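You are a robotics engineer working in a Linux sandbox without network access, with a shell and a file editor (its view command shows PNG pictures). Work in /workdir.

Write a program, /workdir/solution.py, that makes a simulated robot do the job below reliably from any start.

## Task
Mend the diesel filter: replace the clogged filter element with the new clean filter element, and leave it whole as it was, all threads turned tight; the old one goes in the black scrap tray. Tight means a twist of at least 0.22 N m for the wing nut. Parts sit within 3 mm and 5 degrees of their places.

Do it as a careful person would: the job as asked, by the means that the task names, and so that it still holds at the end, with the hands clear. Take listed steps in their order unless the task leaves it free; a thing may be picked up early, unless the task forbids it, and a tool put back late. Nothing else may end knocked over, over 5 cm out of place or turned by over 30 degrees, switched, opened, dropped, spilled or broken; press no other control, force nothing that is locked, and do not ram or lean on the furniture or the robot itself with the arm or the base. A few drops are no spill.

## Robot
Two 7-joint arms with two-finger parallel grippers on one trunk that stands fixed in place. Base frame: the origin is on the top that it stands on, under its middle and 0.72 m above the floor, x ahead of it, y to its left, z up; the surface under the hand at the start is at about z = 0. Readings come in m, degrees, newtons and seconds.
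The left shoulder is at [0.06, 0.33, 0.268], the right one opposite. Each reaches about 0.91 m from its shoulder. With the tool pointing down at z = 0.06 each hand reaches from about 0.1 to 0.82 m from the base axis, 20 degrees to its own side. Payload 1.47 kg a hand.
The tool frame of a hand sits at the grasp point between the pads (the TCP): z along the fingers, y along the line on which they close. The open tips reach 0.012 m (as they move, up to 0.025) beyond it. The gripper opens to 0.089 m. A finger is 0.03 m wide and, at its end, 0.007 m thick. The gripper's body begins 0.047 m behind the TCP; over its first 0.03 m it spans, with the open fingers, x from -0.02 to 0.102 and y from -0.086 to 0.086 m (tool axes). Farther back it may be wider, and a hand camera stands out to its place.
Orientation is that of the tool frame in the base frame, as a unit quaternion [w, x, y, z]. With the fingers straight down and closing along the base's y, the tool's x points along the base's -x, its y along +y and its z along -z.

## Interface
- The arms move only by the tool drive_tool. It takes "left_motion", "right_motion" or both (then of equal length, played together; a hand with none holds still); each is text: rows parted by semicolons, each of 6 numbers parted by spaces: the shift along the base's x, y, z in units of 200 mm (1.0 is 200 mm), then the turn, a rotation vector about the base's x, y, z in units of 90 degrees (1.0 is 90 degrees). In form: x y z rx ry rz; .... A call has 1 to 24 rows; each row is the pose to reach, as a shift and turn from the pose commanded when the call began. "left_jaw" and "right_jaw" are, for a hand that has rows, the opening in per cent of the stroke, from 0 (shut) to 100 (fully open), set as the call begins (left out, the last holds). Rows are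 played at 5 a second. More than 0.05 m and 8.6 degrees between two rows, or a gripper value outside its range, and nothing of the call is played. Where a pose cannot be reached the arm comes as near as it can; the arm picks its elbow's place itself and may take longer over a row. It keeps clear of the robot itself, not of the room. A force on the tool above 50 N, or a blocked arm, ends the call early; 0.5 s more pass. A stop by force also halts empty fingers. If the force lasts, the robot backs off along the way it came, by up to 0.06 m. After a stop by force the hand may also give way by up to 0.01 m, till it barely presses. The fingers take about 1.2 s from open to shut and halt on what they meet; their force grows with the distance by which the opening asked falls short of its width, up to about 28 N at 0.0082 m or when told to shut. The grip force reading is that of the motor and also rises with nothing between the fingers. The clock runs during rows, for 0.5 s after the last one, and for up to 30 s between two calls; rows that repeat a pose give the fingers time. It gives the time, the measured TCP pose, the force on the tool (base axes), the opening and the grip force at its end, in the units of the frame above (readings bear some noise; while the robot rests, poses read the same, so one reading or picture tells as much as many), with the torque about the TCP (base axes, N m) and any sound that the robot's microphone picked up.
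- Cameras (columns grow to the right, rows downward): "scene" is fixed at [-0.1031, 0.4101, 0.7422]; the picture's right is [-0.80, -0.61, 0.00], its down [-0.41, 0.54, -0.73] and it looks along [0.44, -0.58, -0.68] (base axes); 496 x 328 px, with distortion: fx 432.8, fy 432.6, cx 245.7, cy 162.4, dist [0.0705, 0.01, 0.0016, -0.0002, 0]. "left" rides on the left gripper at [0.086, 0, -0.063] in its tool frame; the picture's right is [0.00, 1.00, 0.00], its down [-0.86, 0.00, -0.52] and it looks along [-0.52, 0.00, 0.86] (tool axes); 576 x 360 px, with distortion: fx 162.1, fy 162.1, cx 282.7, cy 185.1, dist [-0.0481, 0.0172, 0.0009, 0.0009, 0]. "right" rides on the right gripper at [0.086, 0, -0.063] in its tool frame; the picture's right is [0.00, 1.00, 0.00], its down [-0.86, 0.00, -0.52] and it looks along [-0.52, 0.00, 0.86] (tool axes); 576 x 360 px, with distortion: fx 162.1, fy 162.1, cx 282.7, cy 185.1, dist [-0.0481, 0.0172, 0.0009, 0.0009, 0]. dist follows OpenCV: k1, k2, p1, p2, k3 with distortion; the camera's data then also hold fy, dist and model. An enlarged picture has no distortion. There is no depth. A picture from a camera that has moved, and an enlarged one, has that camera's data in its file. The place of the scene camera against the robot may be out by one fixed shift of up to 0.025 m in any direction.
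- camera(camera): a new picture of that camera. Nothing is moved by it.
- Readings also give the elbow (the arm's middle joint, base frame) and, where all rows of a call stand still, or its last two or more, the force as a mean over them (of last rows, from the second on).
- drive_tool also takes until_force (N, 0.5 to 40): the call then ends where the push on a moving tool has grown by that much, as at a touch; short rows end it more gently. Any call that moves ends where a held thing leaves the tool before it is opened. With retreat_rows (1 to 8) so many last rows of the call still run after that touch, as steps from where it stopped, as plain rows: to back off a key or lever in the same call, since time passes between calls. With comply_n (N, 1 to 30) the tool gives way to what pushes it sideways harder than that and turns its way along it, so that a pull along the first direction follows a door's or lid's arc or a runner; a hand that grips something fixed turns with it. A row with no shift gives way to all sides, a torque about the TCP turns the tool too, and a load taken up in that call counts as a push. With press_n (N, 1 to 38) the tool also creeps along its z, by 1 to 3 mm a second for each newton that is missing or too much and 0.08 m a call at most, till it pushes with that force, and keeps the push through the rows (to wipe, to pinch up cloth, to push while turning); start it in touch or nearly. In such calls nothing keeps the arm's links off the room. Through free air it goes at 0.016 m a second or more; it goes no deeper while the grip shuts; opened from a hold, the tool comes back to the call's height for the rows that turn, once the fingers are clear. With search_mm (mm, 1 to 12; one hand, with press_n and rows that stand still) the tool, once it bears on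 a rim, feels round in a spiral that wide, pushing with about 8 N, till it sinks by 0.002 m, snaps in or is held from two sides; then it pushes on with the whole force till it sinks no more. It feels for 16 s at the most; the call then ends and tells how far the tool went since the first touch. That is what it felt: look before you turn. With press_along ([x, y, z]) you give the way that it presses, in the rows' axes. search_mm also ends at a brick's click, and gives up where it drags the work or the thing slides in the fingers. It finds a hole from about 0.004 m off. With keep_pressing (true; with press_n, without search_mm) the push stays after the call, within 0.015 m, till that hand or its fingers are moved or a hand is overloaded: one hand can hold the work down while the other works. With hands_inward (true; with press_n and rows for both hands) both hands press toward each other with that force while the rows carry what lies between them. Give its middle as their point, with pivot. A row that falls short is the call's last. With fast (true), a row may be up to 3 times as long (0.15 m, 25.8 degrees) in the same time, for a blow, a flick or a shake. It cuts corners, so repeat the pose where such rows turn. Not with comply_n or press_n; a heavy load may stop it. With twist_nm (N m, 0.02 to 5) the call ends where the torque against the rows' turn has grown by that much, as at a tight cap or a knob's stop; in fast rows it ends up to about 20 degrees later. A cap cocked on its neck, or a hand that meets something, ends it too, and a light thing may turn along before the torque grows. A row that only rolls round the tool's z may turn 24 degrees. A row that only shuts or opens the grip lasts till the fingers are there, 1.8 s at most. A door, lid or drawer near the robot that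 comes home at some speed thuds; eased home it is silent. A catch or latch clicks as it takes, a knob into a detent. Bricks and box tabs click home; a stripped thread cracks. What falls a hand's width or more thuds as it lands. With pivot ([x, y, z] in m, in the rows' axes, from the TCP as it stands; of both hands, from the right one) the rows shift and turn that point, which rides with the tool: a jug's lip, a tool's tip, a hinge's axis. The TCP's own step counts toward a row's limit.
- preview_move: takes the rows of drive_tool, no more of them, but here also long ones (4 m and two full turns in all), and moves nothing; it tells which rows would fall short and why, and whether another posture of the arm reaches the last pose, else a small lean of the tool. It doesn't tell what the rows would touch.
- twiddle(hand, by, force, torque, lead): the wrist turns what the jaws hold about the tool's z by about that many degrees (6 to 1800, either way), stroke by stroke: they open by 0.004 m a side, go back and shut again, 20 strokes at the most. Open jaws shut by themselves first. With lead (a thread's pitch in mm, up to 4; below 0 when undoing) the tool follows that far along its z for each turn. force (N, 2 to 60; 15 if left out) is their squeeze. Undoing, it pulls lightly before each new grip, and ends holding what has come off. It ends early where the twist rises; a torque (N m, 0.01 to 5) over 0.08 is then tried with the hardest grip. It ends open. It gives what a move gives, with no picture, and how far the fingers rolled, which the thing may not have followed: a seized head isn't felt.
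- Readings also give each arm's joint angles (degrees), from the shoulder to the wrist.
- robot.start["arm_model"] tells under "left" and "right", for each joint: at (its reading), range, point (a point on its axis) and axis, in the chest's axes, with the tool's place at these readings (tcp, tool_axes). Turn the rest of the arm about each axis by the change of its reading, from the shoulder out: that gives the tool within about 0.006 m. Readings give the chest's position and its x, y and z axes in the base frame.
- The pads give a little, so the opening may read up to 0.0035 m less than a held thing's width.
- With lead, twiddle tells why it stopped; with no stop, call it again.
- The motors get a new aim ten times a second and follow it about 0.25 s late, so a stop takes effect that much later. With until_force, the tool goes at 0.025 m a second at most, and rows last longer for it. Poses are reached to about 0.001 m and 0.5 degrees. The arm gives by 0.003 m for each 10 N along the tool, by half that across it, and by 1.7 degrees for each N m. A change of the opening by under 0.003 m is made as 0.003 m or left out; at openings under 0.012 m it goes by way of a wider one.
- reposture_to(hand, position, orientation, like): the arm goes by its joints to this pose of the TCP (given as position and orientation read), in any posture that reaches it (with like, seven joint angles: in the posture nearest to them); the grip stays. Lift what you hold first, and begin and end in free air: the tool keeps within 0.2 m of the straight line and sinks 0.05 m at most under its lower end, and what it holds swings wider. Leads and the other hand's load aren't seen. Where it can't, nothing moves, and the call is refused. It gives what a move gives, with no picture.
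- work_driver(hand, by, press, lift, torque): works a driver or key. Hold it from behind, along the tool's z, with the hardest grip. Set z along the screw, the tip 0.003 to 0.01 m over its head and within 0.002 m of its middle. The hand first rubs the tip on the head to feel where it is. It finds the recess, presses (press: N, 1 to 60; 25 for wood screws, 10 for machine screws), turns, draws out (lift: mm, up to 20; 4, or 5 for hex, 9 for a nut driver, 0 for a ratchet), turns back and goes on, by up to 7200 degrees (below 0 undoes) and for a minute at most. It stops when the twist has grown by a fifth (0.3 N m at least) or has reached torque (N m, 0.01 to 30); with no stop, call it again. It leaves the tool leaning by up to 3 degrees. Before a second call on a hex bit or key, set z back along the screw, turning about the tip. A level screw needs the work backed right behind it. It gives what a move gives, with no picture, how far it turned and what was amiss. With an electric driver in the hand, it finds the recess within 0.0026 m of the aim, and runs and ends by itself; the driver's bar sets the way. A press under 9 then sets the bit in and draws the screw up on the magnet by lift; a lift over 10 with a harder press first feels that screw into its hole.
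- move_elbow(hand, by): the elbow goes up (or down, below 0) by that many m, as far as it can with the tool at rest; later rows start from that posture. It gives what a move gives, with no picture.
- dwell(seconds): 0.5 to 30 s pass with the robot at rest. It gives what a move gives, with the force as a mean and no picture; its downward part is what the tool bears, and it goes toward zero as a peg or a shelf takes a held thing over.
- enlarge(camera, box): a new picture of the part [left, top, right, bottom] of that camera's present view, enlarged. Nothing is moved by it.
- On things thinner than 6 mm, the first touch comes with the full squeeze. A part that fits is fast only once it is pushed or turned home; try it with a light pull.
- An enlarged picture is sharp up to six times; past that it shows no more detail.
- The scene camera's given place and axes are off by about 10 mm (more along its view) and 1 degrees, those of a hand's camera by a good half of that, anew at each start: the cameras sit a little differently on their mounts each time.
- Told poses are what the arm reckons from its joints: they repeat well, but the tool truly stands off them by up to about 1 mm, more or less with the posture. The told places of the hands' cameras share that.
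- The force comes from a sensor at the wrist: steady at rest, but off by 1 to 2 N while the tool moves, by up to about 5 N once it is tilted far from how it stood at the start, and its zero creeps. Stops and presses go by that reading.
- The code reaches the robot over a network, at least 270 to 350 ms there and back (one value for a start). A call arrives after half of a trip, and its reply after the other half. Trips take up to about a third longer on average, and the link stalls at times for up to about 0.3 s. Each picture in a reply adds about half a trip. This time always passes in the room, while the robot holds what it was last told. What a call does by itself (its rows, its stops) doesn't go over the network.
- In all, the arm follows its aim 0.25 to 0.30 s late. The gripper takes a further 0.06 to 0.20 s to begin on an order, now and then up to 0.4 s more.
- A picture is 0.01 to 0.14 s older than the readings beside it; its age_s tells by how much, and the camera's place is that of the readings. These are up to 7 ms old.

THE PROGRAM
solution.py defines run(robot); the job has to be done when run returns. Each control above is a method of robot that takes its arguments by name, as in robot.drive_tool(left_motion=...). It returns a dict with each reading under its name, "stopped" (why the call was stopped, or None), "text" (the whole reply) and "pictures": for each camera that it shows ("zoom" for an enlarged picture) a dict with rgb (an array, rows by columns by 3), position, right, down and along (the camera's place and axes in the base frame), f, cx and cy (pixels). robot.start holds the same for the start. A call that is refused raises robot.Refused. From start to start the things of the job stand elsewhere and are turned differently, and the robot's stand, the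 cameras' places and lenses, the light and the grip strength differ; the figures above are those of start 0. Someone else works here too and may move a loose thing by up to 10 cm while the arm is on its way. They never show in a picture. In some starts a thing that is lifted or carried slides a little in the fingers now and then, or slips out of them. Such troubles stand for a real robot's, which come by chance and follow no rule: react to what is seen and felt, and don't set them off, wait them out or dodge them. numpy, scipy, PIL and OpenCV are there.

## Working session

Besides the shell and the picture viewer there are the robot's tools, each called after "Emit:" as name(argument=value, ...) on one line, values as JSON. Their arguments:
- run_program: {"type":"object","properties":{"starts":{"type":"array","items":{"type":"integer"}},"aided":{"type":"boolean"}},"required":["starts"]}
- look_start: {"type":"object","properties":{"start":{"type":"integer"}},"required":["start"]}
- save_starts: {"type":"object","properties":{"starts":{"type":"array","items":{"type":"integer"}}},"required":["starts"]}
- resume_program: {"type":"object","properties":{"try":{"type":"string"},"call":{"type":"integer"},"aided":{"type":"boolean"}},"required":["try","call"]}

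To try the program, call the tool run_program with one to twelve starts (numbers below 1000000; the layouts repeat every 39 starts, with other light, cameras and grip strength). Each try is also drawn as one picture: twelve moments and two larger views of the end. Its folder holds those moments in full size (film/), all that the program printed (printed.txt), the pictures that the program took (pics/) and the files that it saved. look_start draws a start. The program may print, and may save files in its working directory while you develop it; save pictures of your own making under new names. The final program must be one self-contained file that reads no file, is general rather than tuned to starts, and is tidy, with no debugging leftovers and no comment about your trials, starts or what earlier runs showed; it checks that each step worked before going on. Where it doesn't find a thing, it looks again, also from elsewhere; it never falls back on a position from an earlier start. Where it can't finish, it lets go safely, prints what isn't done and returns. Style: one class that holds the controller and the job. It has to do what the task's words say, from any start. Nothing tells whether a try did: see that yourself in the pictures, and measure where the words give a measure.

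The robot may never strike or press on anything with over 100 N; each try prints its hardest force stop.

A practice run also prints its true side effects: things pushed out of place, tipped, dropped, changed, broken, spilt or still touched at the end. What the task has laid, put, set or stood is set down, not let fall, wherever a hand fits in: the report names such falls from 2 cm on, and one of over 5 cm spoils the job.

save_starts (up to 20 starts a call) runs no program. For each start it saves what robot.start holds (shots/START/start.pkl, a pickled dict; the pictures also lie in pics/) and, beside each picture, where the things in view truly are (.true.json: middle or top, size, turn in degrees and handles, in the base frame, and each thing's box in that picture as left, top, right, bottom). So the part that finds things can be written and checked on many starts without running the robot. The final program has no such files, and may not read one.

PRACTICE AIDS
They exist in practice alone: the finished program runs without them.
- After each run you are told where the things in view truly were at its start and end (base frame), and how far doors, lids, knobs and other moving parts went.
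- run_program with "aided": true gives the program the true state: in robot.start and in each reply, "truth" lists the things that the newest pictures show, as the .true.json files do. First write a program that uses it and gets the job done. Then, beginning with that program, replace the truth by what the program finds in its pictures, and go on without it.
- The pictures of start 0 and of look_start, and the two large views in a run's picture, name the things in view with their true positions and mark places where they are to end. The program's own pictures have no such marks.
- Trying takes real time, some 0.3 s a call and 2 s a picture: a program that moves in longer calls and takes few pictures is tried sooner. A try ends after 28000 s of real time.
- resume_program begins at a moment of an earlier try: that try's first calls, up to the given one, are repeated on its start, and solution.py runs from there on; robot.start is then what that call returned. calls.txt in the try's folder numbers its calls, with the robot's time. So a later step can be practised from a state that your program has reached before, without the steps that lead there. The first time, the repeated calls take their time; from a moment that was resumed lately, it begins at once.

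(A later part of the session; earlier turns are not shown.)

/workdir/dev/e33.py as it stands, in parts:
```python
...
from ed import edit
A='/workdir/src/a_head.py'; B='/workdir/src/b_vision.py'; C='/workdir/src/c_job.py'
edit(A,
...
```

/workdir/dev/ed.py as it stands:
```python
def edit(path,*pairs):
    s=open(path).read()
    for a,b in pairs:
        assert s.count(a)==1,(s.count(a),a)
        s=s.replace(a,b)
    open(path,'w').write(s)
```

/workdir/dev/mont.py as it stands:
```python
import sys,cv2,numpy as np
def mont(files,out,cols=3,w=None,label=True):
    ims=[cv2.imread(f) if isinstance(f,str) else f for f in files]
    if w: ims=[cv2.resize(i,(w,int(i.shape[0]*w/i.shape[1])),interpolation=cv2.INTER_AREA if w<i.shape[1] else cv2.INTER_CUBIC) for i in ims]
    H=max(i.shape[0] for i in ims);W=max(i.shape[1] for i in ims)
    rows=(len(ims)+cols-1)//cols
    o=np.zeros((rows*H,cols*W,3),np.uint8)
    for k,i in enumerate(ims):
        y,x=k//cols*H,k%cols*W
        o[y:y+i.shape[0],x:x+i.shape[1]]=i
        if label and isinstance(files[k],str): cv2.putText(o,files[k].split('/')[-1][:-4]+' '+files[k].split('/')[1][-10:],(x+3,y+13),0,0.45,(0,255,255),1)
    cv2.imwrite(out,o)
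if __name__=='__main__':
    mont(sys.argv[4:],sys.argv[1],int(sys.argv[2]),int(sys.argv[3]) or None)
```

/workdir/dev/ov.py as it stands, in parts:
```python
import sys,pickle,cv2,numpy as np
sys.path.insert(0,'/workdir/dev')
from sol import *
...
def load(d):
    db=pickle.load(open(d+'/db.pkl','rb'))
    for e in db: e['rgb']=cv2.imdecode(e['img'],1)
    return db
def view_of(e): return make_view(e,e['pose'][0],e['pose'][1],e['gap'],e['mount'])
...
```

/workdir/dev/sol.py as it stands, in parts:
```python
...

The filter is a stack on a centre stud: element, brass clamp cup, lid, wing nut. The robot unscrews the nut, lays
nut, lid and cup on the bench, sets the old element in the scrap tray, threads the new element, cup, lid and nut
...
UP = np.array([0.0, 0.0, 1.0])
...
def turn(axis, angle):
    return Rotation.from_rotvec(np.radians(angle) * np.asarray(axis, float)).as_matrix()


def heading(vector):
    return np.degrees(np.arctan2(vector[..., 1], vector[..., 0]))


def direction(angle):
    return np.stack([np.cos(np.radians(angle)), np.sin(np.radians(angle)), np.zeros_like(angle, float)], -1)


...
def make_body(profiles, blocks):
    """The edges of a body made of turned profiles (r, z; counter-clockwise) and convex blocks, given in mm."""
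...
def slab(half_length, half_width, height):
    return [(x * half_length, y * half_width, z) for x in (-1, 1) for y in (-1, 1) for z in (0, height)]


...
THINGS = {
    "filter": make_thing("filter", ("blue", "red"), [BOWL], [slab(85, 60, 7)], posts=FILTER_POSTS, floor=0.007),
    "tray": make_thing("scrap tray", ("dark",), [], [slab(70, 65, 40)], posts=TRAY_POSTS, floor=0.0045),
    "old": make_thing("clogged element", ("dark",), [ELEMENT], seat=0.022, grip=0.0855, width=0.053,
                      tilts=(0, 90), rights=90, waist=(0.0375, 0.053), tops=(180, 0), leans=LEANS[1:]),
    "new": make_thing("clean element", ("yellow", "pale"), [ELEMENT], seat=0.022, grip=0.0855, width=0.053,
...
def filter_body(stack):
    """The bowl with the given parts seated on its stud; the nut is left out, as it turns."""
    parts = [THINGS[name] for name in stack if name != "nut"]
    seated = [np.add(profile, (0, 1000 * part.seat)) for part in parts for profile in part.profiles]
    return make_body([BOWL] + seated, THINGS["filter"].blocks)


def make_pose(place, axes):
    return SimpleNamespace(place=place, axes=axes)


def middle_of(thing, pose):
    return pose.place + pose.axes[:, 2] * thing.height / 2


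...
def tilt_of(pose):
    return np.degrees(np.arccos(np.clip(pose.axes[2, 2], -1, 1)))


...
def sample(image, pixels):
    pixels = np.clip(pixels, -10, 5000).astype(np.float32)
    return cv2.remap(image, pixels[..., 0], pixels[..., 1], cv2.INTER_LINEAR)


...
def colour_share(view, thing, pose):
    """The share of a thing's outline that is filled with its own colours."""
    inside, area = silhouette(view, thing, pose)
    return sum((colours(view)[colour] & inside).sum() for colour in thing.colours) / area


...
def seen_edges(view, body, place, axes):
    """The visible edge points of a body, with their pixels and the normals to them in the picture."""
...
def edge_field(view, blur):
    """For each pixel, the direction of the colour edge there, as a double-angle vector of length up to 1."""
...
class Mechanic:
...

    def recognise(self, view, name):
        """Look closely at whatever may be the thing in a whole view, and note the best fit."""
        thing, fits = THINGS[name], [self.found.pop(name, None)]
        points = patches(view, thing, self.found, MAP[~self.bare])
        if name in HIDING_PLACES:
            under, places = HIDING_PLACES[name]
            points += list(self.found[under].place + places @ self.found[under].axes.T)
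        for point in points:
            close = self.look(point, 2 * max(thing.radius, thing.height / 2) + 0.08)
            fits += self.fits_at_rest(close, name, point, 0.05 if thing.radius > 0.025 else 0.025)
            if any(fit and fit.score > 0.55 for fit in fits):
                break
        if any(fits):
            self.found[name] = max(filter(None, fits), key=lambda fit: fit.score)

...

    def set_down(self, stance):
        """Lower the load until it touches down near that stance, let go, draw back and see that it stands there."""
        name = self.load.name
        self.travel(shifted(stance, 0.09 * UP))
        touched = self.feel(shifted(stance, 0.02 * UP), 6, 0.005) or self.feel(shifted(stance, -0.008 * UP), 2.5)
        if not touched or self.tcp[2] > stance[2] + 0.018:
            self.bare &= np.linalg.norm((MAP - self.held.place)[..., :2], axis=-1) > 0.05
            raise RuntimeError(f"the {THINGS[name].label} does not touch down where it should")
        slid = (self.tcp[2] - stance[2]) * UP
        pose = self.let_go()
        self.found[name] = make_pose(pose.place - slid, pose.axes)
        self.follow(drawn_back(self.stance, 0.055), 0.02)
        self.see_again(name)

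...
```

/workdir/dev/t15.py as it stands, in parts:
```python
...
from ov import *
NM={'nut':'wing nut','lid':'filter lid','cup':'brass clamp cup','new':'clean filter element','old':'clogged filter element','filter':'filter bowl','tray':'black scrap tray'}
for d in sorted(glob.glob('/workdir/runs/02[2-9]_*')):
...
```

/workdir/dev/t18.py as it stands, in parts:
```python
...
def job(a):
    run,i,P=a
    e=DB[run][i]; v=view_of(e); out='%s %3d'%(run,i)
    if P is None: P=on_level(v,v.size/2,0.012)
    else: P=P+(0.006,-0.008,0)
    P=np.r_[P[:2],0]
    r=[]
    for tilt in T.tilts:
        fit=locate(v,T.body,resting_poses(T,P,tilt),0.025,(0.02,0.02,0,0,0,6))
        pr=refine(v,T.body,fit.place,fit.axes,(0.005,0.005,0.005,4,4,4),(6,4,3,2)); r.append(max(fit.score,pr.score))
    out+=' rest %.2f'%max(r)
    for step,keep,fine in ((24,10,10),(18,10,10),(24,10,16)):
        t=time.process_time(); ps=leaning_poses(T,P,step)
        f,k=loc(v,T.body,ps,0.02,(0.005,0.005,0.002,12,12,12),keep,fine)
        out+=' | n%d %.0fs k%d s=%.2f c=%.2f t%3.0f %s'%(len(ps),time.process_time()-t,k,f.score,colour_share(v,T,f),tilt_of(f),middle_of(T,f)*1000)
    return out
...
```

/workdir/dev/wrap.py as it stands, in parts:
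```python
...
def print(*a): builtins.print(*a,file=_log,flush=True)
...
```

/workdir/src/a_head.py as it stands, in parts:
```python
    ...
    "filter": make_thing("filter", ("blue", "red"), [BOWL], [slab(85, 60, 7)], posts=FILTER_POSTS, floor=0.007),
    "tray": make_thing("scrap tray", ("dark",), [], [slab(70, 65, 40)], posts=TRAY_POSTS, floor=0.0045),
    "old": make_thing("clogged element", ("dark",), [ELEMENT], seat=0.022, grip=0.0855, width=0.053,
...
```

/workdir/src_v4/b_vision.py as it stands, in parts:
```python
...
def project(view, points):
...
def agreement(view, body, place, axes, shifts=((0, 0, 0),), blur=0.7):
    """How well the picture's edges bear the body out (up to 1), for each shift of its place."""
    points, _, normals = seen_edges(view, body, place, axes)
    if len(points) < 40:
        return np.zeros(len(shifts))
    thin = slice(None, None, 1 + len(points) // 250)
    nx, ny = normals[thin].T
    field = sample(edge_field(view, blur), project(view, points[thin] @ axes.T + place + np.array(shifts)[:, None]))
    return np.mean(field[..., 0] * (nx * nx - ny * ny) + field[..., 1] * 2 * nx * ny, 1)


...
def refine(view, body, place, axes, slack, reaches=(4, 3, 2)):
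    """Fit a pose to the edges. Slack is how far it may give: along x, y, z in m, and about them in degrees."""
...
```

```bash
cd /workdir && cat > dev/t19.py <<'EOF'
import sys,glob; sys.path.insert(0,'/workdir/dev')
from ov import *
NM={'nut':'wing nut','lid':'filter lid','cup':'brass clamp cup','new':'clean filter element','old':'clogged filter element'}
def metrics(v,body,place,axes):
    points,px,n=seen_edges(v,body,place,axes)
    if len(points)<40: return 0,0,0,0
    f=sample(edge_field(v,0.7),px[None])[0]; d=np.c_[n[:,0]**2-n[:,1]**2,2*n[:,0]*n[:,1]]
    a=(f*d).sum(1)
    ang=np.arctan2(d[:,1],d[:,0])
    w=np.maximum(np.cos(ang[None]-np.arange(0,6.28,0.52)[:,None]),0)
    bal=((w*a).sum(1)/(w.sum(1)+0.03*len(a)))
    ring=max((sample(edge_field(v,0.7),(px+5*np.array([np.cos(t),np.sin(t)]))[None])[0]*d).sum(1).mean() for t in np.arange(0,6.28,0.39))
    cen=(f*(d-d.mean(0))).sum(1).mean()
    return a.mean(),bal.min(),a.mean()-ring,cen
rows=[]
for d in sorted(glob.glob('/workdir/runs/02[3-7]_*')):
    try: db=pickle.load(open(d+'/db.pkl','rb'))
    except Exception: continue
    for i,e in enumerate(db):
        if e['tag'] not in('recognise','pick_up','set_down'): continue
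        v=None
        for name,place,axes,score,ok in e['fits']:
            if name not in NM or not ok: continue
            t=e['truth'].get(NM[name])
            if v is None: e['rgb']=cv2.imdecode(e['img'],1); v=view_of(e)
            p=make_pose(place,axes); T=THINGS[name]
            err=np.linalg.norm(middle_of(T,p)-t['centre']) if t else 1
            lab=0 if err>0.04 else 2 if err<0.008 and (abs(tilt_of(p)-t['tilt'])<12 or name in('old','new')) else 1
            rows.append((name,lab,e['tag'],d[14:],i,*metrics(v,T.body,place,axes),colour_share(v,T,p)))
        e.pop('rgb',0)
pickle.dump(rows,open('/tmp/rows.pkl','wb'))
np.set_printoptions(precision=2,suppress=True,linewidth=200)
for name in NM:
    for lab in (2,1,0):
        m=np.array([r[5:] for r in rows if r[0]==name and r[1]==lab])
        if len(m): print(name,['false','near','true'][lab],len(m),*[np.percentile(m[:,k],(0,5,50) if lab==2 else (50,95,100)) for k in range(4)])
EOF
time python3 dev/t19.py
```

```text
nut true 374 [0.36 0.44 0.56] [0.08 0.26 0.42] [-0.02  0.15  0.24] [0.35 0.44 0.53]
nut near 62 [0.4  0.54 0.6 ] [0.25 0.39 0.46] [0.17 0.3  0.35] [0.38 0.49 0.57]
nut false 69 [0.37 0.47 0.59] [0.02 0.19 0.22] [0.03 0.1  0.13] [0.26 0.31 0.35]
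lid true 151 [0.37 0.46 0.61] [0.17 0.33 0.49] [-0.05  0.05  0.2 ] [0.36 0.46 0.61]
lid near 1 [0.38 0.38 0.38] [0.3 0.3 0.3] [0.07 0.07 0.07] [0.35 0.35 0.35]
cup true 277 [0.46 0.51 0.72] [0.21 0.37 0.6 ] [-0.03  0.12  0.28] [0.42 0.47 0.68]
cup near 140 [0.47 0.72 0.89] [0.34 0.62 0.79] [0.07 0.26 0.4 ] [0.46 0.72 0.88]
cup false 13 [0.66 0.84 0.85] [0.57 0.72 0.73] [0.17 0.35 0.35] [0.66 0.84 0.85]
new true 205 [0.37 0.64 0.78] [-0.06  0.42  0.67] [0.04 0.15 0.31] [0.37 0.6  0.76]
new near 21 [0.78 0.81 0.84] [0.67 0.7  0.71] [0.27 0.33 0.34] [0.76 0.79 0.8 ]
new false 2 [0.82 0.83 0.83] [0.7  0.72 0.72] [0.37 0.4  0.41] [0.81 0.83 0.83]
old true 36 [0.49 0.52 0.67] [0.3  0.37 0.51] [0.13 0.18 0.25] [0.49 0.5  0.65]
old near 1 [0.36 0.36 0.36] [0.02 0.02 0.02] [0.02 0.02 0.02] [0.32 0.32 0.32]
real	0m29.247s
user	0m27.622s
sys	0m1.666s
```

```bash
cd /workdir && cat > dev/t20.py <<'EOF'
import sys,glob; sys.path.insert(0,'/workdir/dev')
from ov import *
NM={'nut':'wing nut','lid':'filter lid','cup':'brass clamp cup','new':'clean filter element','old':'clogged filter element','filter':'filter bowl','tray':'black scrap tray'}
def metrics(v,body,place,axes):
    points,px,n=seen_edges(v,body,place,axes)
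    if len(points)<40: return 0,0,0
    f=sample(edge_field(v,0.7),px[None])[0]; d=np.c_[n[:,0]**2-n[:,1]**2,2*n[:,0]*n[:,1]]
    return [(f*(d-k*d.mean(0))).sum(1).mean() for k in (0,1,1.5)]
rows={}
for d in sorted(glob.glob('/workdir/runs/02[0167]_*')):
    try: db=pickle.load(open(d+'/db.pkl','rb'))
    except Exception: continue
    for i,e in enumerate(db):
        v=None
        for name,place,axes,score,ok in e['fits']:
            if not ok: continue
            t=e['truth'].get(NM[name])
            if v is None: e['rgb']=cv2.imdecode(e['img'],1); v=view_of(e)
            p=make_pose(place,axes); T=THINGS[name]
            err=np.linalg.norm((middle_of(T,p)-t['centre'])[:2]) if t else 1
            lab='false' if err>0.04 else 'true' if err<0.012 and (abs(tilt_of(p)-t['tilt'])<12 or name in('old','new')) else 'near'
            if lab!='near': rows.setdefault((name,lab,e['tag']),[]).append(metrics(v,filter_body(e['stack']) if name=='filter' else T.body,place,axes))
        e.pop('rgb',0)
np.set_printoptions(precision=2,suppress=True,linewidth=200)
for k in sorted(rows):
    m=np.array(rows[k]); print('%-6s %-5s %-16s %4d'%(*k,len(m)),*[np.percentile(m[:,j],(0,5,50) if k[1]=='true' else (50,95,100)) for j in range(3)])
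EOF
time python3 dev/t20.py
```

```text
cup    false pick_up             2 [0.56 0.71 0.72] [0.56 0.71 0.72] [0.57 0.71 0.72]
cup    false recognise           3 [0.75 0.82 0.82] [0.75 0.82 0.82] [0.75 0.81 0.82]
cup    true  lift_from_stud     52 [0.42 0.46 0.53] [0.42 0.43 0.49] [0.4  0.41 0.47]
cup    true  pick_up            99 [0.51 0.53 0.73] [0.45 0.49 0.67] [0.39 0.46 0.67]
cup    true  put_on             22 [0.41 0.41 0.5 ] [0.41 0.41 0.5 ] [0.41 0.41 0.5 ]
cup    true  recognise          13 [0.54 0.56 0.82] [0.49 0.5  0.79] [0.47 0.47 0.78]
cup    true  set_down           52 [0.48 0.5  0.72] [0.44 0.46 0.72] [0.41 0.43 0.72]
cup    true  slip_on_stud       54 [0.41 0.51 0.67] [0.44 0.47 0.57] [0.43 0.45 0.52]
cup    true  take_off            1 [0.55 0.55 0.55] [0.55 0.55 0.55] [0.55 0.55 0.55]
filter true  lift_from_stud     79 [0.57 0.61 0.69] [0.55 0.58 0.65] [0.5  0.56 0.63]
filter true  put_on            108 [0.41 0.45 0.61] [0.4  0.42 0.59] [0.38 0.41 0.57]
filter true  recognise          63 [0.41 0.43 0.52] [0.41 0.43 0.52] [0.4  0.43 0.52]
filter true  slip_on_stud       87 [0.53 0.55 0.68] [0.52 0.55 0.66] [0.52 0.55 0.65]
filter true  tighten_nut       294 [0.38 0.43 0.5 ] [0.35 0.38 0.49] [0.32 0.36 0.48]
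filter true  unscrew_nut       429 [0.39 0.46 0.52] [0.36 0.42 0.5 ] [0.35 0.4  0.49]
lid    true  lift_from_stud     56 [0.42 0.45 0.54] [0.39 0.44 0.52] [0.37 0.43 0.52]
lid    true  pick_up            76 [0.46 0.52 0.62] [0.43 0.52 0.61] [0.41 0.52 0.61]
lid    true  put_on             22 [0.52 0.53 0.56] [0.51 0.52 0.55] [0.49 0.51 0.54]
lid    true  recognise          10 [0.5  0.52 0.59] [0.44 0.45 0.55] [0.38 0.4  0.53]
lid    true  set_down           35 [0.52 0.56 0.63] [0.53 0.55 0.62] [0.53 0.55 0.62]
lid    true  slip_on_stud       48 [0.38 0.44 0.51] [0.36 0.41 0.51] [0.35 0.4  0.5 ]
new    false pick_up             1 [0.81 0.81 0.81] [0.79 0.79 0.79] [0.79 0.79 0.79]
new    false recognise           1 [0.83 0.83 0.83] [0.83 0.83 0.83] [0.83 0.83 0.83]
new    true  pick_up           118 [0.37 0.67 0.77] [0.37 0.67 0.76] [0.36 0.66 0.76]
new    true  put_on             22 [0.46 0.47 0.62] [0.44 0.47 0.62] [0.43 0.47 0.61]
new    true  recognise          71 [0.59 0.62 0.78] [0.55 0.58 0.76] [0.48 0.57 0.74]
new    true  set_down           17 [0.66 0.72 0.8 ] [0.65 0.69 0.8 ] [0.64 0.68 0.79]
new    true  slip_on_stud       44 [0.57 0.58 0.68] [0.54 0.58 0.66] [0.53 0.58 0.66]
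nut    false pick_up             2 [0.38 0.39 0.39] [0.26 0.27 0.27] [0.2 0.2 0.2]
nut    false recognise          50 [0.37 0.47 0.5 ] [0.26 0.31 0.33] [0.19 0.29 0.3 ]
nut    true  pick_up           128 [0.4  0.44 0.57] [0.4  0.44 0.53] [0.4  0.44 0.51]
nut    true  put_on             42 [0.42 0.44 0.5 ] [0.42 0.44 0.5 ] [0.42 0.44 0.5 ]
nut    true  recognise          37 [0.47 0.48 0.57] [0.43 0.45 0.54] [0.41 0.43 0.53]
nut    true  set_down           54 [0.36 0.52 0.57] [0.35 0.49 0.53] [0.34 0.45 0.51]
nut    true  slip_on_stud       55 [0.36 0.41 0.52] [0.37 0.41 0.49] [0.37 0.39 0.47]
nut    true  tighten_nut       294 [0.31 0.34 0.49] [0.26 0.31 0.45] [0.24 0.3  0.44]
nut    true  unscrew_nut       461 [0.38 0.44 0.53] [0.33 0.39 0.48] [0.31 0.36 0.46]
old    true  lift_from_stud     49 [0.39 0.45 0.55] [0.38 0.45 0.54] [0.37 0.44 0.53]
old    true  pick_up             4 [0.69 0.69 0.72] [0.67 0.67 0.71] [0.66 0.67 0.7 ]
old    true  recognise           1 [0.69 0.69 0.69] [0.69 0.69 0.69] [0.69 0.69 0.69]
old    true  set_down           24 [0.46 0.58 0.69] [0.43 0.57 0.68] [0.42 0.56 0.67]
old    true  take_off            2 [0.36 0.37 0.46] [0.36 0.37 0.45] [0.36 0.37 0.45]
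tray   false recognise           3 [0.43 0.66 0.68] [0.43 0.65 0.67] [0.44 0.65 0.67]
tray   true  recognise          70 [0.36 0.37 0.46] [0.32 0.36 0.44] [0.3  0.36 0.43]
tray   true  set_in_tray        24 [0.38 0.41 0.47] [0.37 0.4  0.47] [0.36 0.38 0.46]
real	0m59.590s
user	0m53.463s
sys	0m5.011s
```

```bash
cd /workdir && grep -h "tray" runs/02[0167]_*/log.txt | grep fit | awk '{print $5,$6}' | sort | uniq -c | awk '{printf "%s:%s%s ",$1,$2,$3}'; echo; grep "tray" runs/02[0167]_*/log.txt | grep fit | grep -v "err=\[-\?[0-9]\.[0-9] -\?[0-9]\.[0-9] " | cut -c1-170 | head -20; grep -n "fit.*tray" runs/027_start57/log.txt runs/027_start46/log.txt | cut -c1-150
```

```text
1:NOs=0.07 3:NOs=0.08 9:NOs=0.09 4:NOs=0.10 4:NOs=0.11 9:NOs=0.12 14:NOs=0.13 10:NOs=0.14 11:NOs=0.15 9:NOs=0.16 14:NOs=0.17 7:NOs=0.18 9:NOs=0.19 3:NOs=0.20 2:NOs=0.21 2:NOs=0.22 1:NOs=0.23 3:NOs=0.24 3:NOs=0.25 3:NOs=0.26 4:NOs=0.27 5:NOs=0.28 7:NOs=0.29 2:NOs=0.30 6:NOs=0.31 6:NOs=0.32 7:NOs=0.33 9:NOs=0.34 3:NOs=0.35 2:NOs=0.36 2:NOs=0.37 2:NOs=0.38 2:NOs=0.39 1:NOs=0.40 4:NOs=0.41 3:NOs=0.43 2:NOs=0.44 3:NOs=0.45 1:NOs=0.46 1:NOs=0.52 1:NOs=0.56 3:oks=0.36 3:oks=0.37 3:oks=0.38 3:oks=0.39 4:oks=0.40 6:oks=0.41 4:oks=0.42 7:oks=0.43 10:oks=0.44 9:oks=0.45 5:oks=0.46 9:oks=0.47 5:oks=0.48 8:oks=0.49 1:oks=0.50 7:oks=0.51 2:oks=0.52 4:oks=0.53 6:oks=0.54 1:oks=0.55 3:oks=0.56 2:oks=0.57 2:oks=0.58 2:oks=0.62 1:oks=0.68 
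runs/020_start1/log.txt:  18 #12     fit[4] tray NO s=0.12 c=0.02 [301.1 561.0 0.0] y134 t0 err=[-181.9 985.0 0.0] tilt=0
runs/020_start1/log.txt:  18 #13     fit[5] tray NO s=0.44 c=0.09 [323.2 -237.3 0.0] y126 t0 err=[-159.8 186.7 -0.0] tilt=0
runs/020_start12/log.txt:  18 #12     fit[4] tray NO s=0.22 c=0.02 [211.1 425.8 0.0] y44 t0 err=[-117.9 787.8 -0.0] tilt=0
runs/020_start12/log.txt:  18 #13     fit[5] tray NO s=0.36 c=0.12 [182.4 -196.3 0.0] y54 t0 err=[-146.6 165.7 -0.0] tilt=0
runs/020_start14/log.txt:  19 #13     fit[5] tray NO s=0.25 c=0.16 [253.0 117.8 0.0] y124 t0 err=[129.0 271.8 -0.0] tilt=0
runs/020_start2/log.txt:  17 #11     fit[3] tray ok s=0.46 c=0.92 [245.0 -454.6 0.0] y176 t0 err=[-13.0 1.4 -0.0] tilt=0
runs/020_start2/log.txt:  17 #12     fit[4] tray NO s=0.09 c=0.07 [220.1 -834.8 0.0] y0 t0 err=[-37.9 -378.8 0.0] tilt=0
runs/020_start2/log.txt:  17 #13     fit[5] tray NO s=0.13 c=0.03 [390.0 431.3 0.0] y6 t0 err=[132.0 887.3 -0.0] tilt=0
runs/020_start2/log.txt:  17 #14     fit[6] tray NO s=0.41 c=0.09 [141.8 -149.5 0.0] y119 t0 err=[-116.2 306.5 -0.0] tilt=0
runs/020_start22/log.txt:  19 #13     fit[5] tray NO s=0.15 c=0.06 [394.0 -700.6 0.0] y90 t0 err=[196.0 -480.6 -0.0] tilt=0
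runs/020_start22/log.txt:  19 #14     fit[6] tray NO s=0.15 c=0.04 [275.5 582.0 0.0] y7 t0 err=[77.5 802.0 -0.0] tilt=0
runs/020_start23/log.txt:  18 #12     fit[4] tray NO s=0.17 c=0.03 [199.5 441.2 0.0] y45 t0 err=[-177.5 921.2 -0.0] tilt=0
runs/020_start23/log.txt:  18 #13     fit[5] tray NO s=0.56 c=0.08 [329.7 -164.8 0.0] y138 t0 err=[-47.3 315.2 0.0] tilt=0
runs/020_start24/log.txt:  18 #13     fit[5] tray NO s=0.15 c=0.09 [414.6 -604.4 0.0] y90 t0 err=[250.6 -451.4 0.0] tilt=0
runs/020_start24/log.txt:  18 #14     fit[6] tray NO s=0.32 c=0.11 [233.4 53.6 0.0] y12 t0 err=[69.4 206.6 -0.0] tilt=0
runs/020_start26/log.txt:  22 #14     fit[4] tray NO s=0.13 c=0.08 [423.1 -574.8 0.0] y-0 t0 err=[253.1 -511.8 0.0] tilt=0
runs/020_start26/log.txt:  22 #15     fit[5] tray NO s=0.46 c=0.14 [176.1 151.2 0.0] y113 t0 err=[6.1 214.2 0.0] tilt=0
runs/020_start27/log.txt:  18 #12     fit[4] tray ok s=0.43 c=0.93 [32.4 -173.4 0.0] y125 t0 
runs/020_start27/log.txt:  18 #13     fit[5] tray NO s=0.16 c=0.09 [436.0 -610.2 0.0] y-0 t0 
runs/020_start27/log.txt:  18 #14     fit[6] tray NO s=0.34 c=0.13 [220.0 34.9 0.0] y74 t0 
runs/027_start57/log.txt:9:  19 #11     fit[3] tray ok s=0.54 c=0.95 [175.1 -113.1 0.0] y84 t0 err=[1.1 0.9 0.0] tilt=0
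runs/027_start57/log.txt:10:  19 #12     fit[4] tray NO s=0.10 c=0.04 [440.2 -654.8 0.0] y1 t0 err=[266.2 -540.8 0.0] tilt=0
runs/027_start57/log.txt:11:  19 #13     fit[5] tray NO s=0.32 c=0.16 [191.1 100.3 7.0] y55 t0 err=[17.1 214.3 7.0] tilt=0
runs/027_start57/log.txt:156: 433 #220     fit[37] tray ok s=0.39 c=0.99 [173.2 -117.2 0.0] y83 t0 err=[-0.8 -3.2 0.0] tilt=0
runs/027_start46/log.txt:9:  18 #11     fit[3] tray ok s=0.43 c=0.94 [324.5 -486.5 0.0] y62 t0 err=[-0.5 8.5 0.0] tilt=0
runs/027_start46/log.txt:10:  18 #12     fit[4] tray NO s=0.09 c=0.08 [218.4 -825.3 0.0] y-180 t0 err=[-106.6 -330.3 -0.0] tilt=0
runs/027_start46/log.txt:11:  18 #13     fit[5] tray NO s=0.14 c=0.03 [356.4 462.9 0.0] y-1 t0 err=[31.4 957.9 0.0] tilt=0
runs/027_start46/log.txt:12:  18 #14     fit[6] tray NO s=0.36 c=0.11 [257.5 -145.3 7.0] y175 t0 err=[-67.5 349.7 7.0] tilt=0
runs/027_start46/log.txt:14:  28 #17     fit[8] tray ok s=0.38 c=0.84 [333.5 -486.9 0.0] y151 t0 err=[8.5 8.1 0.0] tilt=0
runs/027_start46/log.txt:15:  28 #18     fit[9] tray NO s=0.11 c=0.15 [76.5 -806.7 0.0] y0 t0 err=[-248.5 -311.7 0.0] tilt=0
runs/027_start46/log.txt:16:  28 #19     fit[10] tray NO s=0.19 c=0.02 [380.8 467.2 0.0] y-0 t0 err=[55.8 962.2 0.0] tilt=0
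runs/027_start46/log.txt:17:  28 #20     fit[11] tray NO s=0.32 c=0.09 [257.3 -169.8 7.0] y85 t0 err=[-67.7 325.2 7.0] tilt=0
runs/027_start46/log.txt:19:  36 #23     fit[13] tray ok s=0.39 c=0.95 [328.5 -488.3 0.0] y61 t0 err=[3.5 6.7 0.0] tilt=0
runs/027_start46/log.txt:20:  36 #24     fit[14] tray NO s=0.12 c=0.08 [505.4 -882.4 0.0] y0 t0 err=[180.4 -387.4 0.0] tilt=0
runs/027_start46/log.txt:21:  36 #25     fit[15] tray NO s=0.33 c=0.15 [252.9 -157.0 7.0] y175 t0 err=[-72.1 338.0 7.0] tilt=0
runs/027_start46/log.txt:22:  36 #26     fit[16] tray NO s=0.17 c=0.04 [309.3 444.5 0.0] y89 t0 err=[-15.7 939.5 0.0] tilt=0
runs/027_start46/log.txt:25:  47 #31     fit[18] tray ok s=0.37 c=0.84 [332.6 -486.8 0.0] y151 t0 err=[7.6 8.2 0.0] tilt=0
runs/027_start46/log.txt:26:  47 #32     fit[19] tray NO s=0.12 c=0.08 [181.6 -824.2 0.0] y90 t0 err=[-143.4 -329.2 -0.0] tilt=0
runs/027_start46/log.txt:27:  47 #33     fit[20] tray NO s=0.18 c=0.02 [377.3 464.1 0.0] y89 t0 err=[52.3 959.1 0.0] tilt=0
runs/027_start46/log.txt:28:  47 #34     fit[21] tray NO s=0.34 c=0.09 [250.5 -157.8 7.0] y175 t0 err=[-74.5 337.2 7.0] tilt=0
runs/027_start46/log.txt:30:  56 #38     fit[23] tray ok s=0.49 c=0.95 [325.7 -485.3 0.0] y61 t0 err=[0.7 9.7 -0.0] tilt=0
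runs/027_start46/log.txt:31:  56 #39     fit[24] tray NO s=0.33 c=0.72 [8.9 -476.4 0.0] y35 t0 err=[-316.1 18.6 -0.0] tilt=0
runs/027_start46/log.txt:32:  56 #40     fit[25] tray NO s=0.17 c=0.10 [506.7 -755.8 0.0] y26 t0 err=[181.7 -260.8 0.0] tilt=0
runs/027_start46/log.txt:33:  56 #41     fit[26] tray NO s=0.31 c=0.14 [253.1 -150.0 7.0] y175 t0 err=[-71.9 345.0 7.0] tilt=0
runs/027_start46/log.txt:34:  56 #42     fit[27] tray NO s=0.11 c=0.04 [413.9 451.3 0.0] y6 t0 err=[88.9 946.3 -0.0] tilt=0
runs/027_start46/log.txt:180: 448 #238     fit[57] tray ok s=0.46 c=0.96 [323.1 -497.0 0.0] y61 t0 err=[-1.9 -2.0 -0.0] tilt=0
```

```bash
cd /workdir && python3 dev/ov.py 027_start57:3,37 027_start46:3,57; grep "tray" runs/02[0167]_*/log.txt | grep "fit.*NO" | awk '{split($7,a,"="); if (a[2]>0.5) print}' | cut -c1-150 | head -20
```

```text
runs/020_start23/log.txt:  18 #13     fit[5] tray NO s=0.56 c=0.08 [329.7 -164.8 0.0] y138 t0 err=[-47.3 315.2 0.0] tilt=0
runs/021_start34/log.txt:  18 #13     fit[5] tray NO s=0.52 c=0.08 [324.4 -183.4 0.0] y158 t0 err=[-108.6 203.6 0.0] tilt=0
```

View /workdir/dev/m.png

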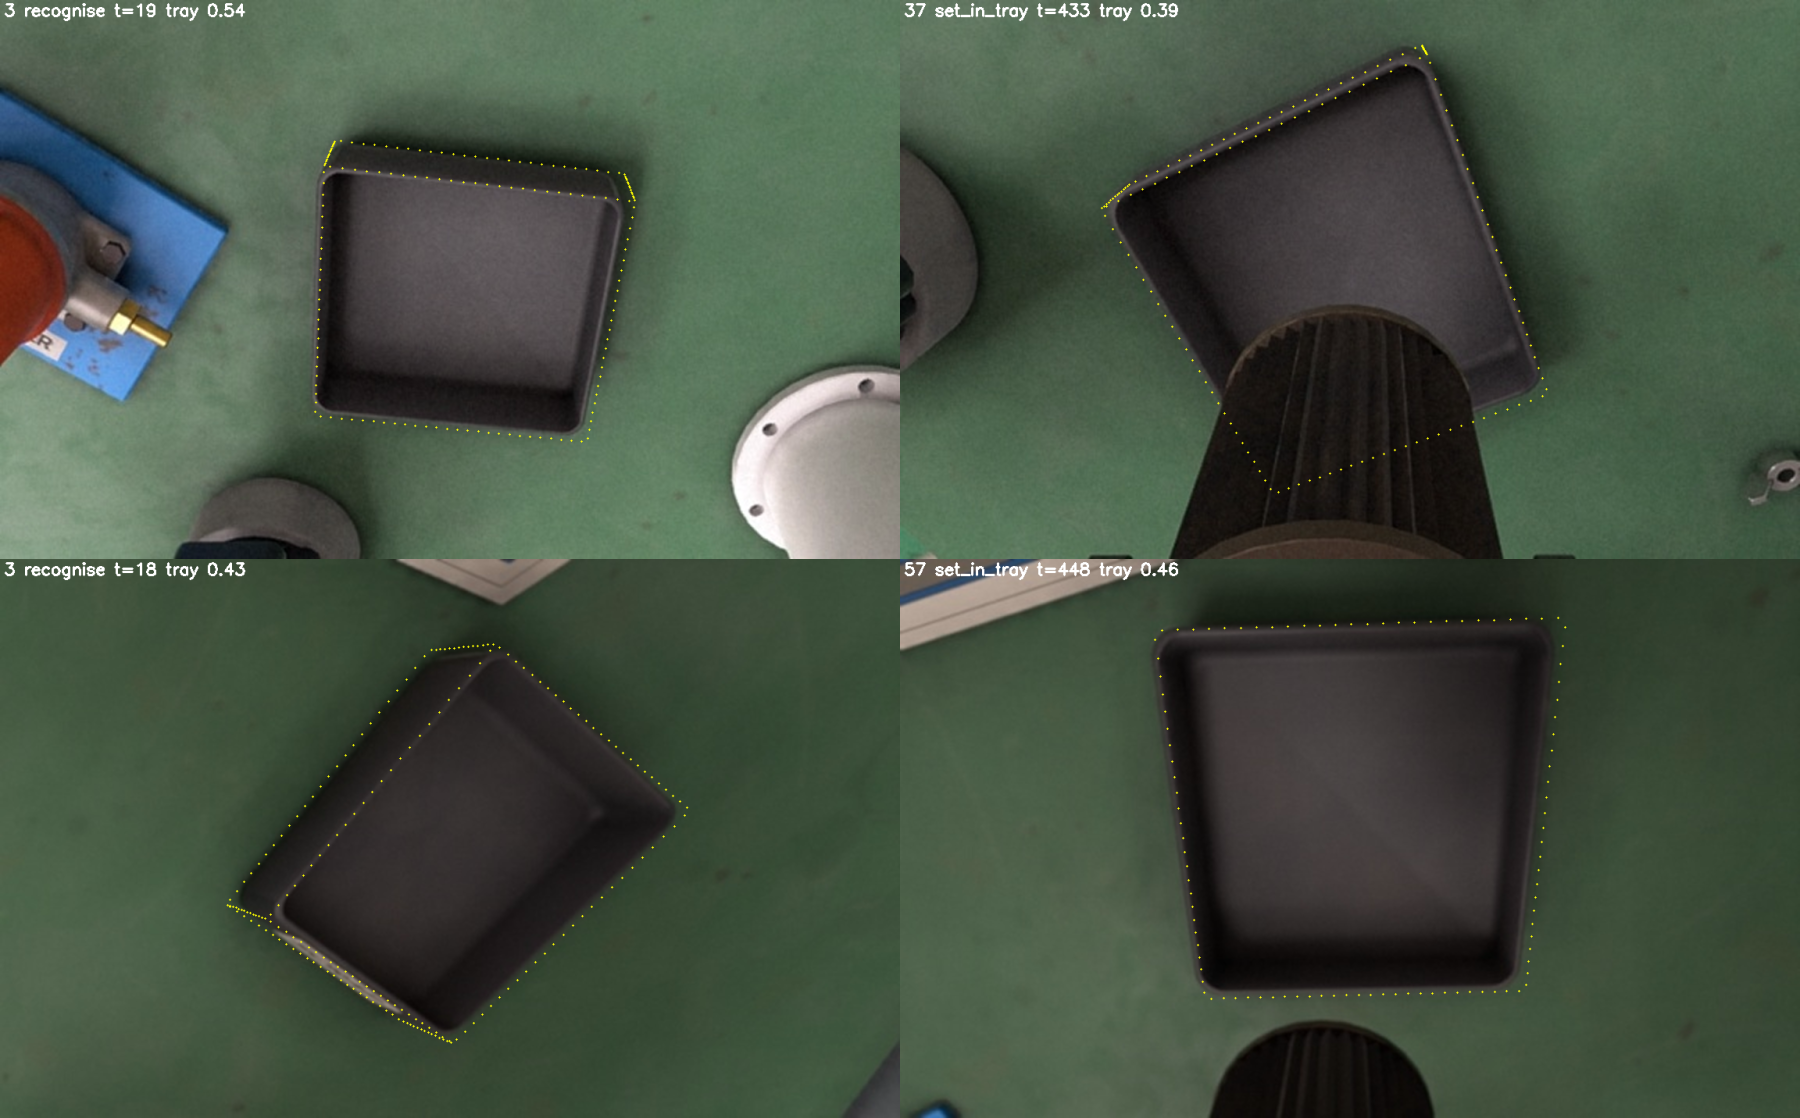

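```bash
cd /workdir && cat > /tmp/e.py <<'EOF'
import sys; sys.path.insert(0,'/workdir/dev')
from ed import edit
edit('/workdir/src/b_vision.py',
('''    """How well the picture's edges bear the body out (up to 1), for each shift of its place."""''',
'''    """How well the picture's edges bear the body out (up to 1), for each shift of its place. Edges that all run
    one way, as those of any straight thing do, count for nothing."""'''),
('''    nx, ny = normals[thin].T
    field = sample(edge_field(view, blur), project(view, points[thin] @ axes.T + place + np.array(shifts)[:, None]))
    return np.mean(field[..., 0] * (nx * nx - ny * ny) + field[..., 1] * 2 * nx * ny, 1)
''','''    expected = direction(2 * heading(normals[thin]))[:, :2]
    field = sample(edge_field(view, blur), project(view, points[thin] @ axes.T + place + np.array(shifts)[:, None]))
    return np.mean(np.sum(field * (expected - expected.mean(0)), 2), 1)
'''))
EOF
python3 /tmp/e.py; python3 dev/build.py final; cat > dev/t21.py <<'EOF'
import sys,glob; sys.path.insert(0,'/workdir/dev')
from ov import *
np.set_printoptions(precision=2,suppress=True,linewidth=200)
vs=[]
for d in sorted(glob.glob('/workdir/runs/02[07]_*')):
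    db=pickle.load(open(d+'/db.pkl','rb'))
    for e in db:
        for name,place,axes,score,ok in e['fits']:
            if name=='tray' and ok: e['rgb']=cv2.imdecode(e['img'],1); vs.append((view_of(e),place,axes,e['tag']))
print(len(vs))
def rs(a,b,h,r):
    return [((a-r)*x+r*x*np.cos(t),(b-r)*y+r*y*np.sin(t),z) for x in(-1,1) for y in(-1,1) for z in(0,h) for t in np.radians((0,30,60,90))]
for a,b,h,r in [(70,65,40,0),(70,65,40,8),(69,64,40,8),(68,63,40,8),(69,64,39,8),(69,64,40,6),(69,64,40,10),(70,65,38,8)]:
    body=make_body([],[rs(a,b,h,r) if r else slab(a,b,h)])
    s=np.array([max(refine(v,body,p,turn(UP,k)@ax,(0.02,0.02,0,0,0,6),(8,4,3,2)).score for k in(0,90)) for v,p,ax,_ in vs]); t=np.array([x[3]=='set_in_tray' for x in vs])
    print(a,b,h,r,len(body.edges),np.percentile(s[t],(0,10,50)),np.percentile(s[~t],(0,10,50)))
EOF
python3 dev/t21.py
```

```text
67
70 65 40 0 260 [0.36 0.41 0.47] [0.29 0.36 0.44]
70 65 40 8 532 [0.32 0.37 0.43] [0.29 0.37 0.45]
69 64 40 8 532 [0.32 0.46 0.52] [0.2  0.38 0.55]
68 63 40 8 532 [0.39 0.52 0.6 ] [0.23 0.38 0.61]
69 64 39 8 532 [0.32 0.45 0.56] [0.21 0.38 0.56]
69 64 40 6 508 [0.31 0.43 0.51] [0.21 0.38 0.54]
69 64 40 10 532 [0.33 0.46 0.57] [0.22 0.38 0.57]
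70 65 38 8 532 [0.31 0.41 0.49] [0.28 0.37 0.49]
```

```bash
cd /workdir && sed -i 's/for a,b,h,r in \[.*\]:/for a,b,h,r in [(68,63,40,0),(67.5,62.5,40,0),(67,62,40,0),(68,63,39,0),(68,63,40,8),(67.5,62.5,40,8),(67,62,40,8),(68,63,39,8),(67.5,62.5,39,8),(67.5,62.5,41,8)]:/; s/max(refine(v,body,p,turn(UP,k)@ax,(0.02,0.02,0,0,0,6),(8,4,3,2)).score for k in(0,90))/locate(v,body,[(p,turn(UP,k)@ax) for k in (0,90)],0.012,(0.02,0.02,0,0,0,6)).score/' dev/t21.py && python3 dev/t21.py
```

```text
67
68 63 40 0 252 [0.47 0.57 0.7 ] [0.36 0.44 0.57]
67.5 62.5 40 0 252 [0.48 0.53 0.69] [0.41 0.46 0.56]
67 62 40 0 252 [0.47 0.55 0.69] [0.42 0.48 0.58]
68 63 39 0 252 [0.46 0.56 0.69] [0.39 0.44 0.55]
68 63 40 8 532 [0.54 0.56 0.7 ] [0.4  0.49 0.63]
67.5 62.5 40 8 532 [0.53 0.56 0.71] [0.48 0.56 0.62]
67 62 40 8 532 [0.52 0.57 0.7 ] [0.46 0.53 0.59]
68 63 39 8 532 [0.52 0.56 0.71] [0.45 0.53 0.63]
67.5 62.5 39 8 532 [0.54 0.56 0.71] [0.49 0.52 0.61]
67.5 62.5 41 8 532 [0.51 0.55 0.7 ] [0.45 0.52 0.63]
```

```bash
cd /workdir && sed -i 's/slab(70, 65, 40)/slab(67, 62, 40)/' src/a_head.py && python3 dev/build.py final && sed -i 's/((24,10,10),(18,10,10),(24,10,16))/((24,3,10),(24,10,10),(24,20,10))/; s/Pool(8)/Pool(2)/' dev/t18.py && OMP_NUM_THREADS=1 OPENBLAS_NUM_THREADS=1 python3 dev/t18.py
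```

```text
028_start42   1 rest 0.43 | n608 4s k2 s=0.52 c=0.92 t 60 [534.9 -44.1  12.7] | n608 4s k2 s=0.52 c=0.92 t 60 [534.9 -44.1  12.7] | n608 5s k2 s=0.52 c=0.92 t 60 [534.9 -44.1  12.7]
028_start42   7 rest 0.39 | n608 4s k0 s=0.47 c=0.94 t 62 [535.1 -43.    9.8] | n608 5s k0 s=0.47 c=0.94 t 62 [535.1 -43.    9.8] | n608 5s k0 s=0.47 c=0.94 t 62 [535.1 -43.    9.8]
028_start42  13 rest 0.40 | n608 5s k1 s=0.50 c=0.94 t 63 [534.8 -42.1  10.8] | n608 5s k1 s=0.50 c=0.94 t 63 [534.8 -42.1  10.8] | n608 5s k1 s=0.50 c=0.94 t 63 [534.8 -42.1  10.8]
028_start42  19 rest 0.26 | n608 5s k2 s=0.54 c=0.94 t 61 [533.4 -43.4  13.4] | n608 5s k2 s=0.54 c=0.94 t 61 [533.4 -43.4  13.4] | n608 5s k12 s=0.54 c=0.94 t 61 [533.5 -43.4  12. ]
028_start42  22 rest 0.27 | n608 4s k0 s=0.24 c=0.59 t 91 [526.6 -47.4   4.5] | n608 5s k6 s=0.50 c=0.93 t 62 [533.2 -42.4  15.5] | n608 5s k6 s=0.50 c=0.93 t 62 [533.2 -42.4  15.5]
028_start42  25 rest 0.25 | n608 5s k2 s=0.29 c=0.97 t 44 [533.9 -36.4  13.8] | n608 5s k8 s=0.31 c=0.67 t133 [524.5 -42.7   4.8] | n608 5s k8 s=0.31 c=0.67 t133 [524.5 -42.7   4.8]
028_start42  28 rest 0.36 | n608 5s k1 s=0.52 c=0.93 t 62 [531.2 -46.3  10.1] | n608 5s k1 s=0.52 c=0.93 t 62 [531.2 -46.3  10.1] | n608 5s k1 s=0.52 c=0.93 t 62 [531.2 -46.3  10.1]
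028_start42  31 rest 0.26 | n608 5s k1 s=0.27 c=0.60 t117 [523.  -52.6 -15.1] | n608 5s k3 s=0.28 c=0.98 t 46 [534.7 -38.7   6. ] | n608 5s k15 s=0.33 c=0.96 t 83 [532.6 -34.7  15.1]
028_start42  34 rest 0.34 | n608 5s k1 s=0.52 c=0.92 t 61 [530.8 -45.9  10.2] | n608 5s k1 s=0.52 c=0.92 t 61 [530.8 -45.9  10.2] | n608 5s k1 s=0.52 c=0.92 t 61 [530.8 -45.9  10.2]
027_start42  68 rest 0.27 | n608 5s k1 s=0.21 c=0.66 t 65 [  -4.4 -294.4   14.8] | n608 5s k9 s=0.22 c=0.95 t 71 [ -30.5 -291.4   12.1] | n608 5s k15 s=0.22 c=1.02 t 90 [ -27.2 -290.3   16.9]
027_start42  80 rest 0.23 | n608 5s k2 s=0.30 c=0.90 t 82 [480.7 167.8  24.5] | n608 5s k2 s=0.30 c=0.90 t 82 [480.7 167.8  24.5] | n608 6s k2 s=0.30 c=0.90 t 82 [480.7 167.8  24.5]
027_start42  85 rest 0.30 | n608 4s k0 s=0.38 c=0.74 t120 [189.5  30.   22.9] | n608 5s k0 s=0.38 c=0.74 t120 [189.5  30.   22.9] | n608 5s k0 s=0.38 c=0.74 t120 [189.5  30.   22.9]
027_start42 126 rest 0.28 | n608 5s k2 s=0.33 c=0.83 t 64 [173.6 -69.1  -5.3] | n608 5s k2 s=0.33 c=0.83 t 64 [173.6 -69.1  -5.3] | n608 5s k2 s=0.33 c=0.83 t 64 [173.6 -69.1  -5.3]
027_start42 127 rest 0.32 | n608 5s k2 s=0.37 c=0.00 t 63 [126.3   1.1 -25.6] | n608 5s k3 s=0.38 c=0.00 t 64 [126.6   1.  -25.4] | n608 5s k3 s=0.38 c=0.00 t 64 [126.6   1.  -25.4]
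027_start42 136 rest 0.26 | n608 5s k1 s=0.24 c=1.02 t 70 [ 112.1 -338.6   18.4] | n608 5s k1 s=0.24 c=1.02 t 70 [ 112.1 -338.6   18.4] | n608 5s k1 s=0.24 c=1.02 t 70 [ 112.1 -338.6   18.4]
027_start42 143 rest 0.29 | n608 4s k2 s=0.30 c=1.02 t 91 [   9.6 -503.9   10.3] | n608 5s k2 s=0.30 c=1.02 t 91 [   9.6 -503.9   10.3] | n608 5s k2 s=0.30 c=1.02 t 91 [   9.6 -503.9   10.3]
027_start42 149 rest 0.34 | n608 4s k0 s=0.34 c=0.22 t 84 [125.6 -27.7  18.9] | n608 5s k0 s=0.34 c=0.22 t 84 [125.6 -27.7  18.9] | n608 5s k0 s=0.34 c=0.22 t 84 [125.6 -27.7  18.9]
027_start42 165 rest 0.34 | n608 5s k0 s=0.31 c=0.67 t 85 [ 606.5 -212.4  -27.6] | n608 5s k5 s=0.37 c=0.25 t 83 [ 594.6 -200.3   39.3] | n608 5s k5 s=0.37 c=0.25 t 83 [ 594.6 -200.3   39.3]
027_start42 166 rest 0.26 | n608 5s k0 s=0.36 c=1.03 t 94 [655.7 -26.2  20.3] | n608 5s k0 s=0.36 c=1.03 t 94 [655.7 -26.2  20.3] | n608 5s k0 s=0.36 c=1.03 t 94 [655.7 -26.2  20.3]
```

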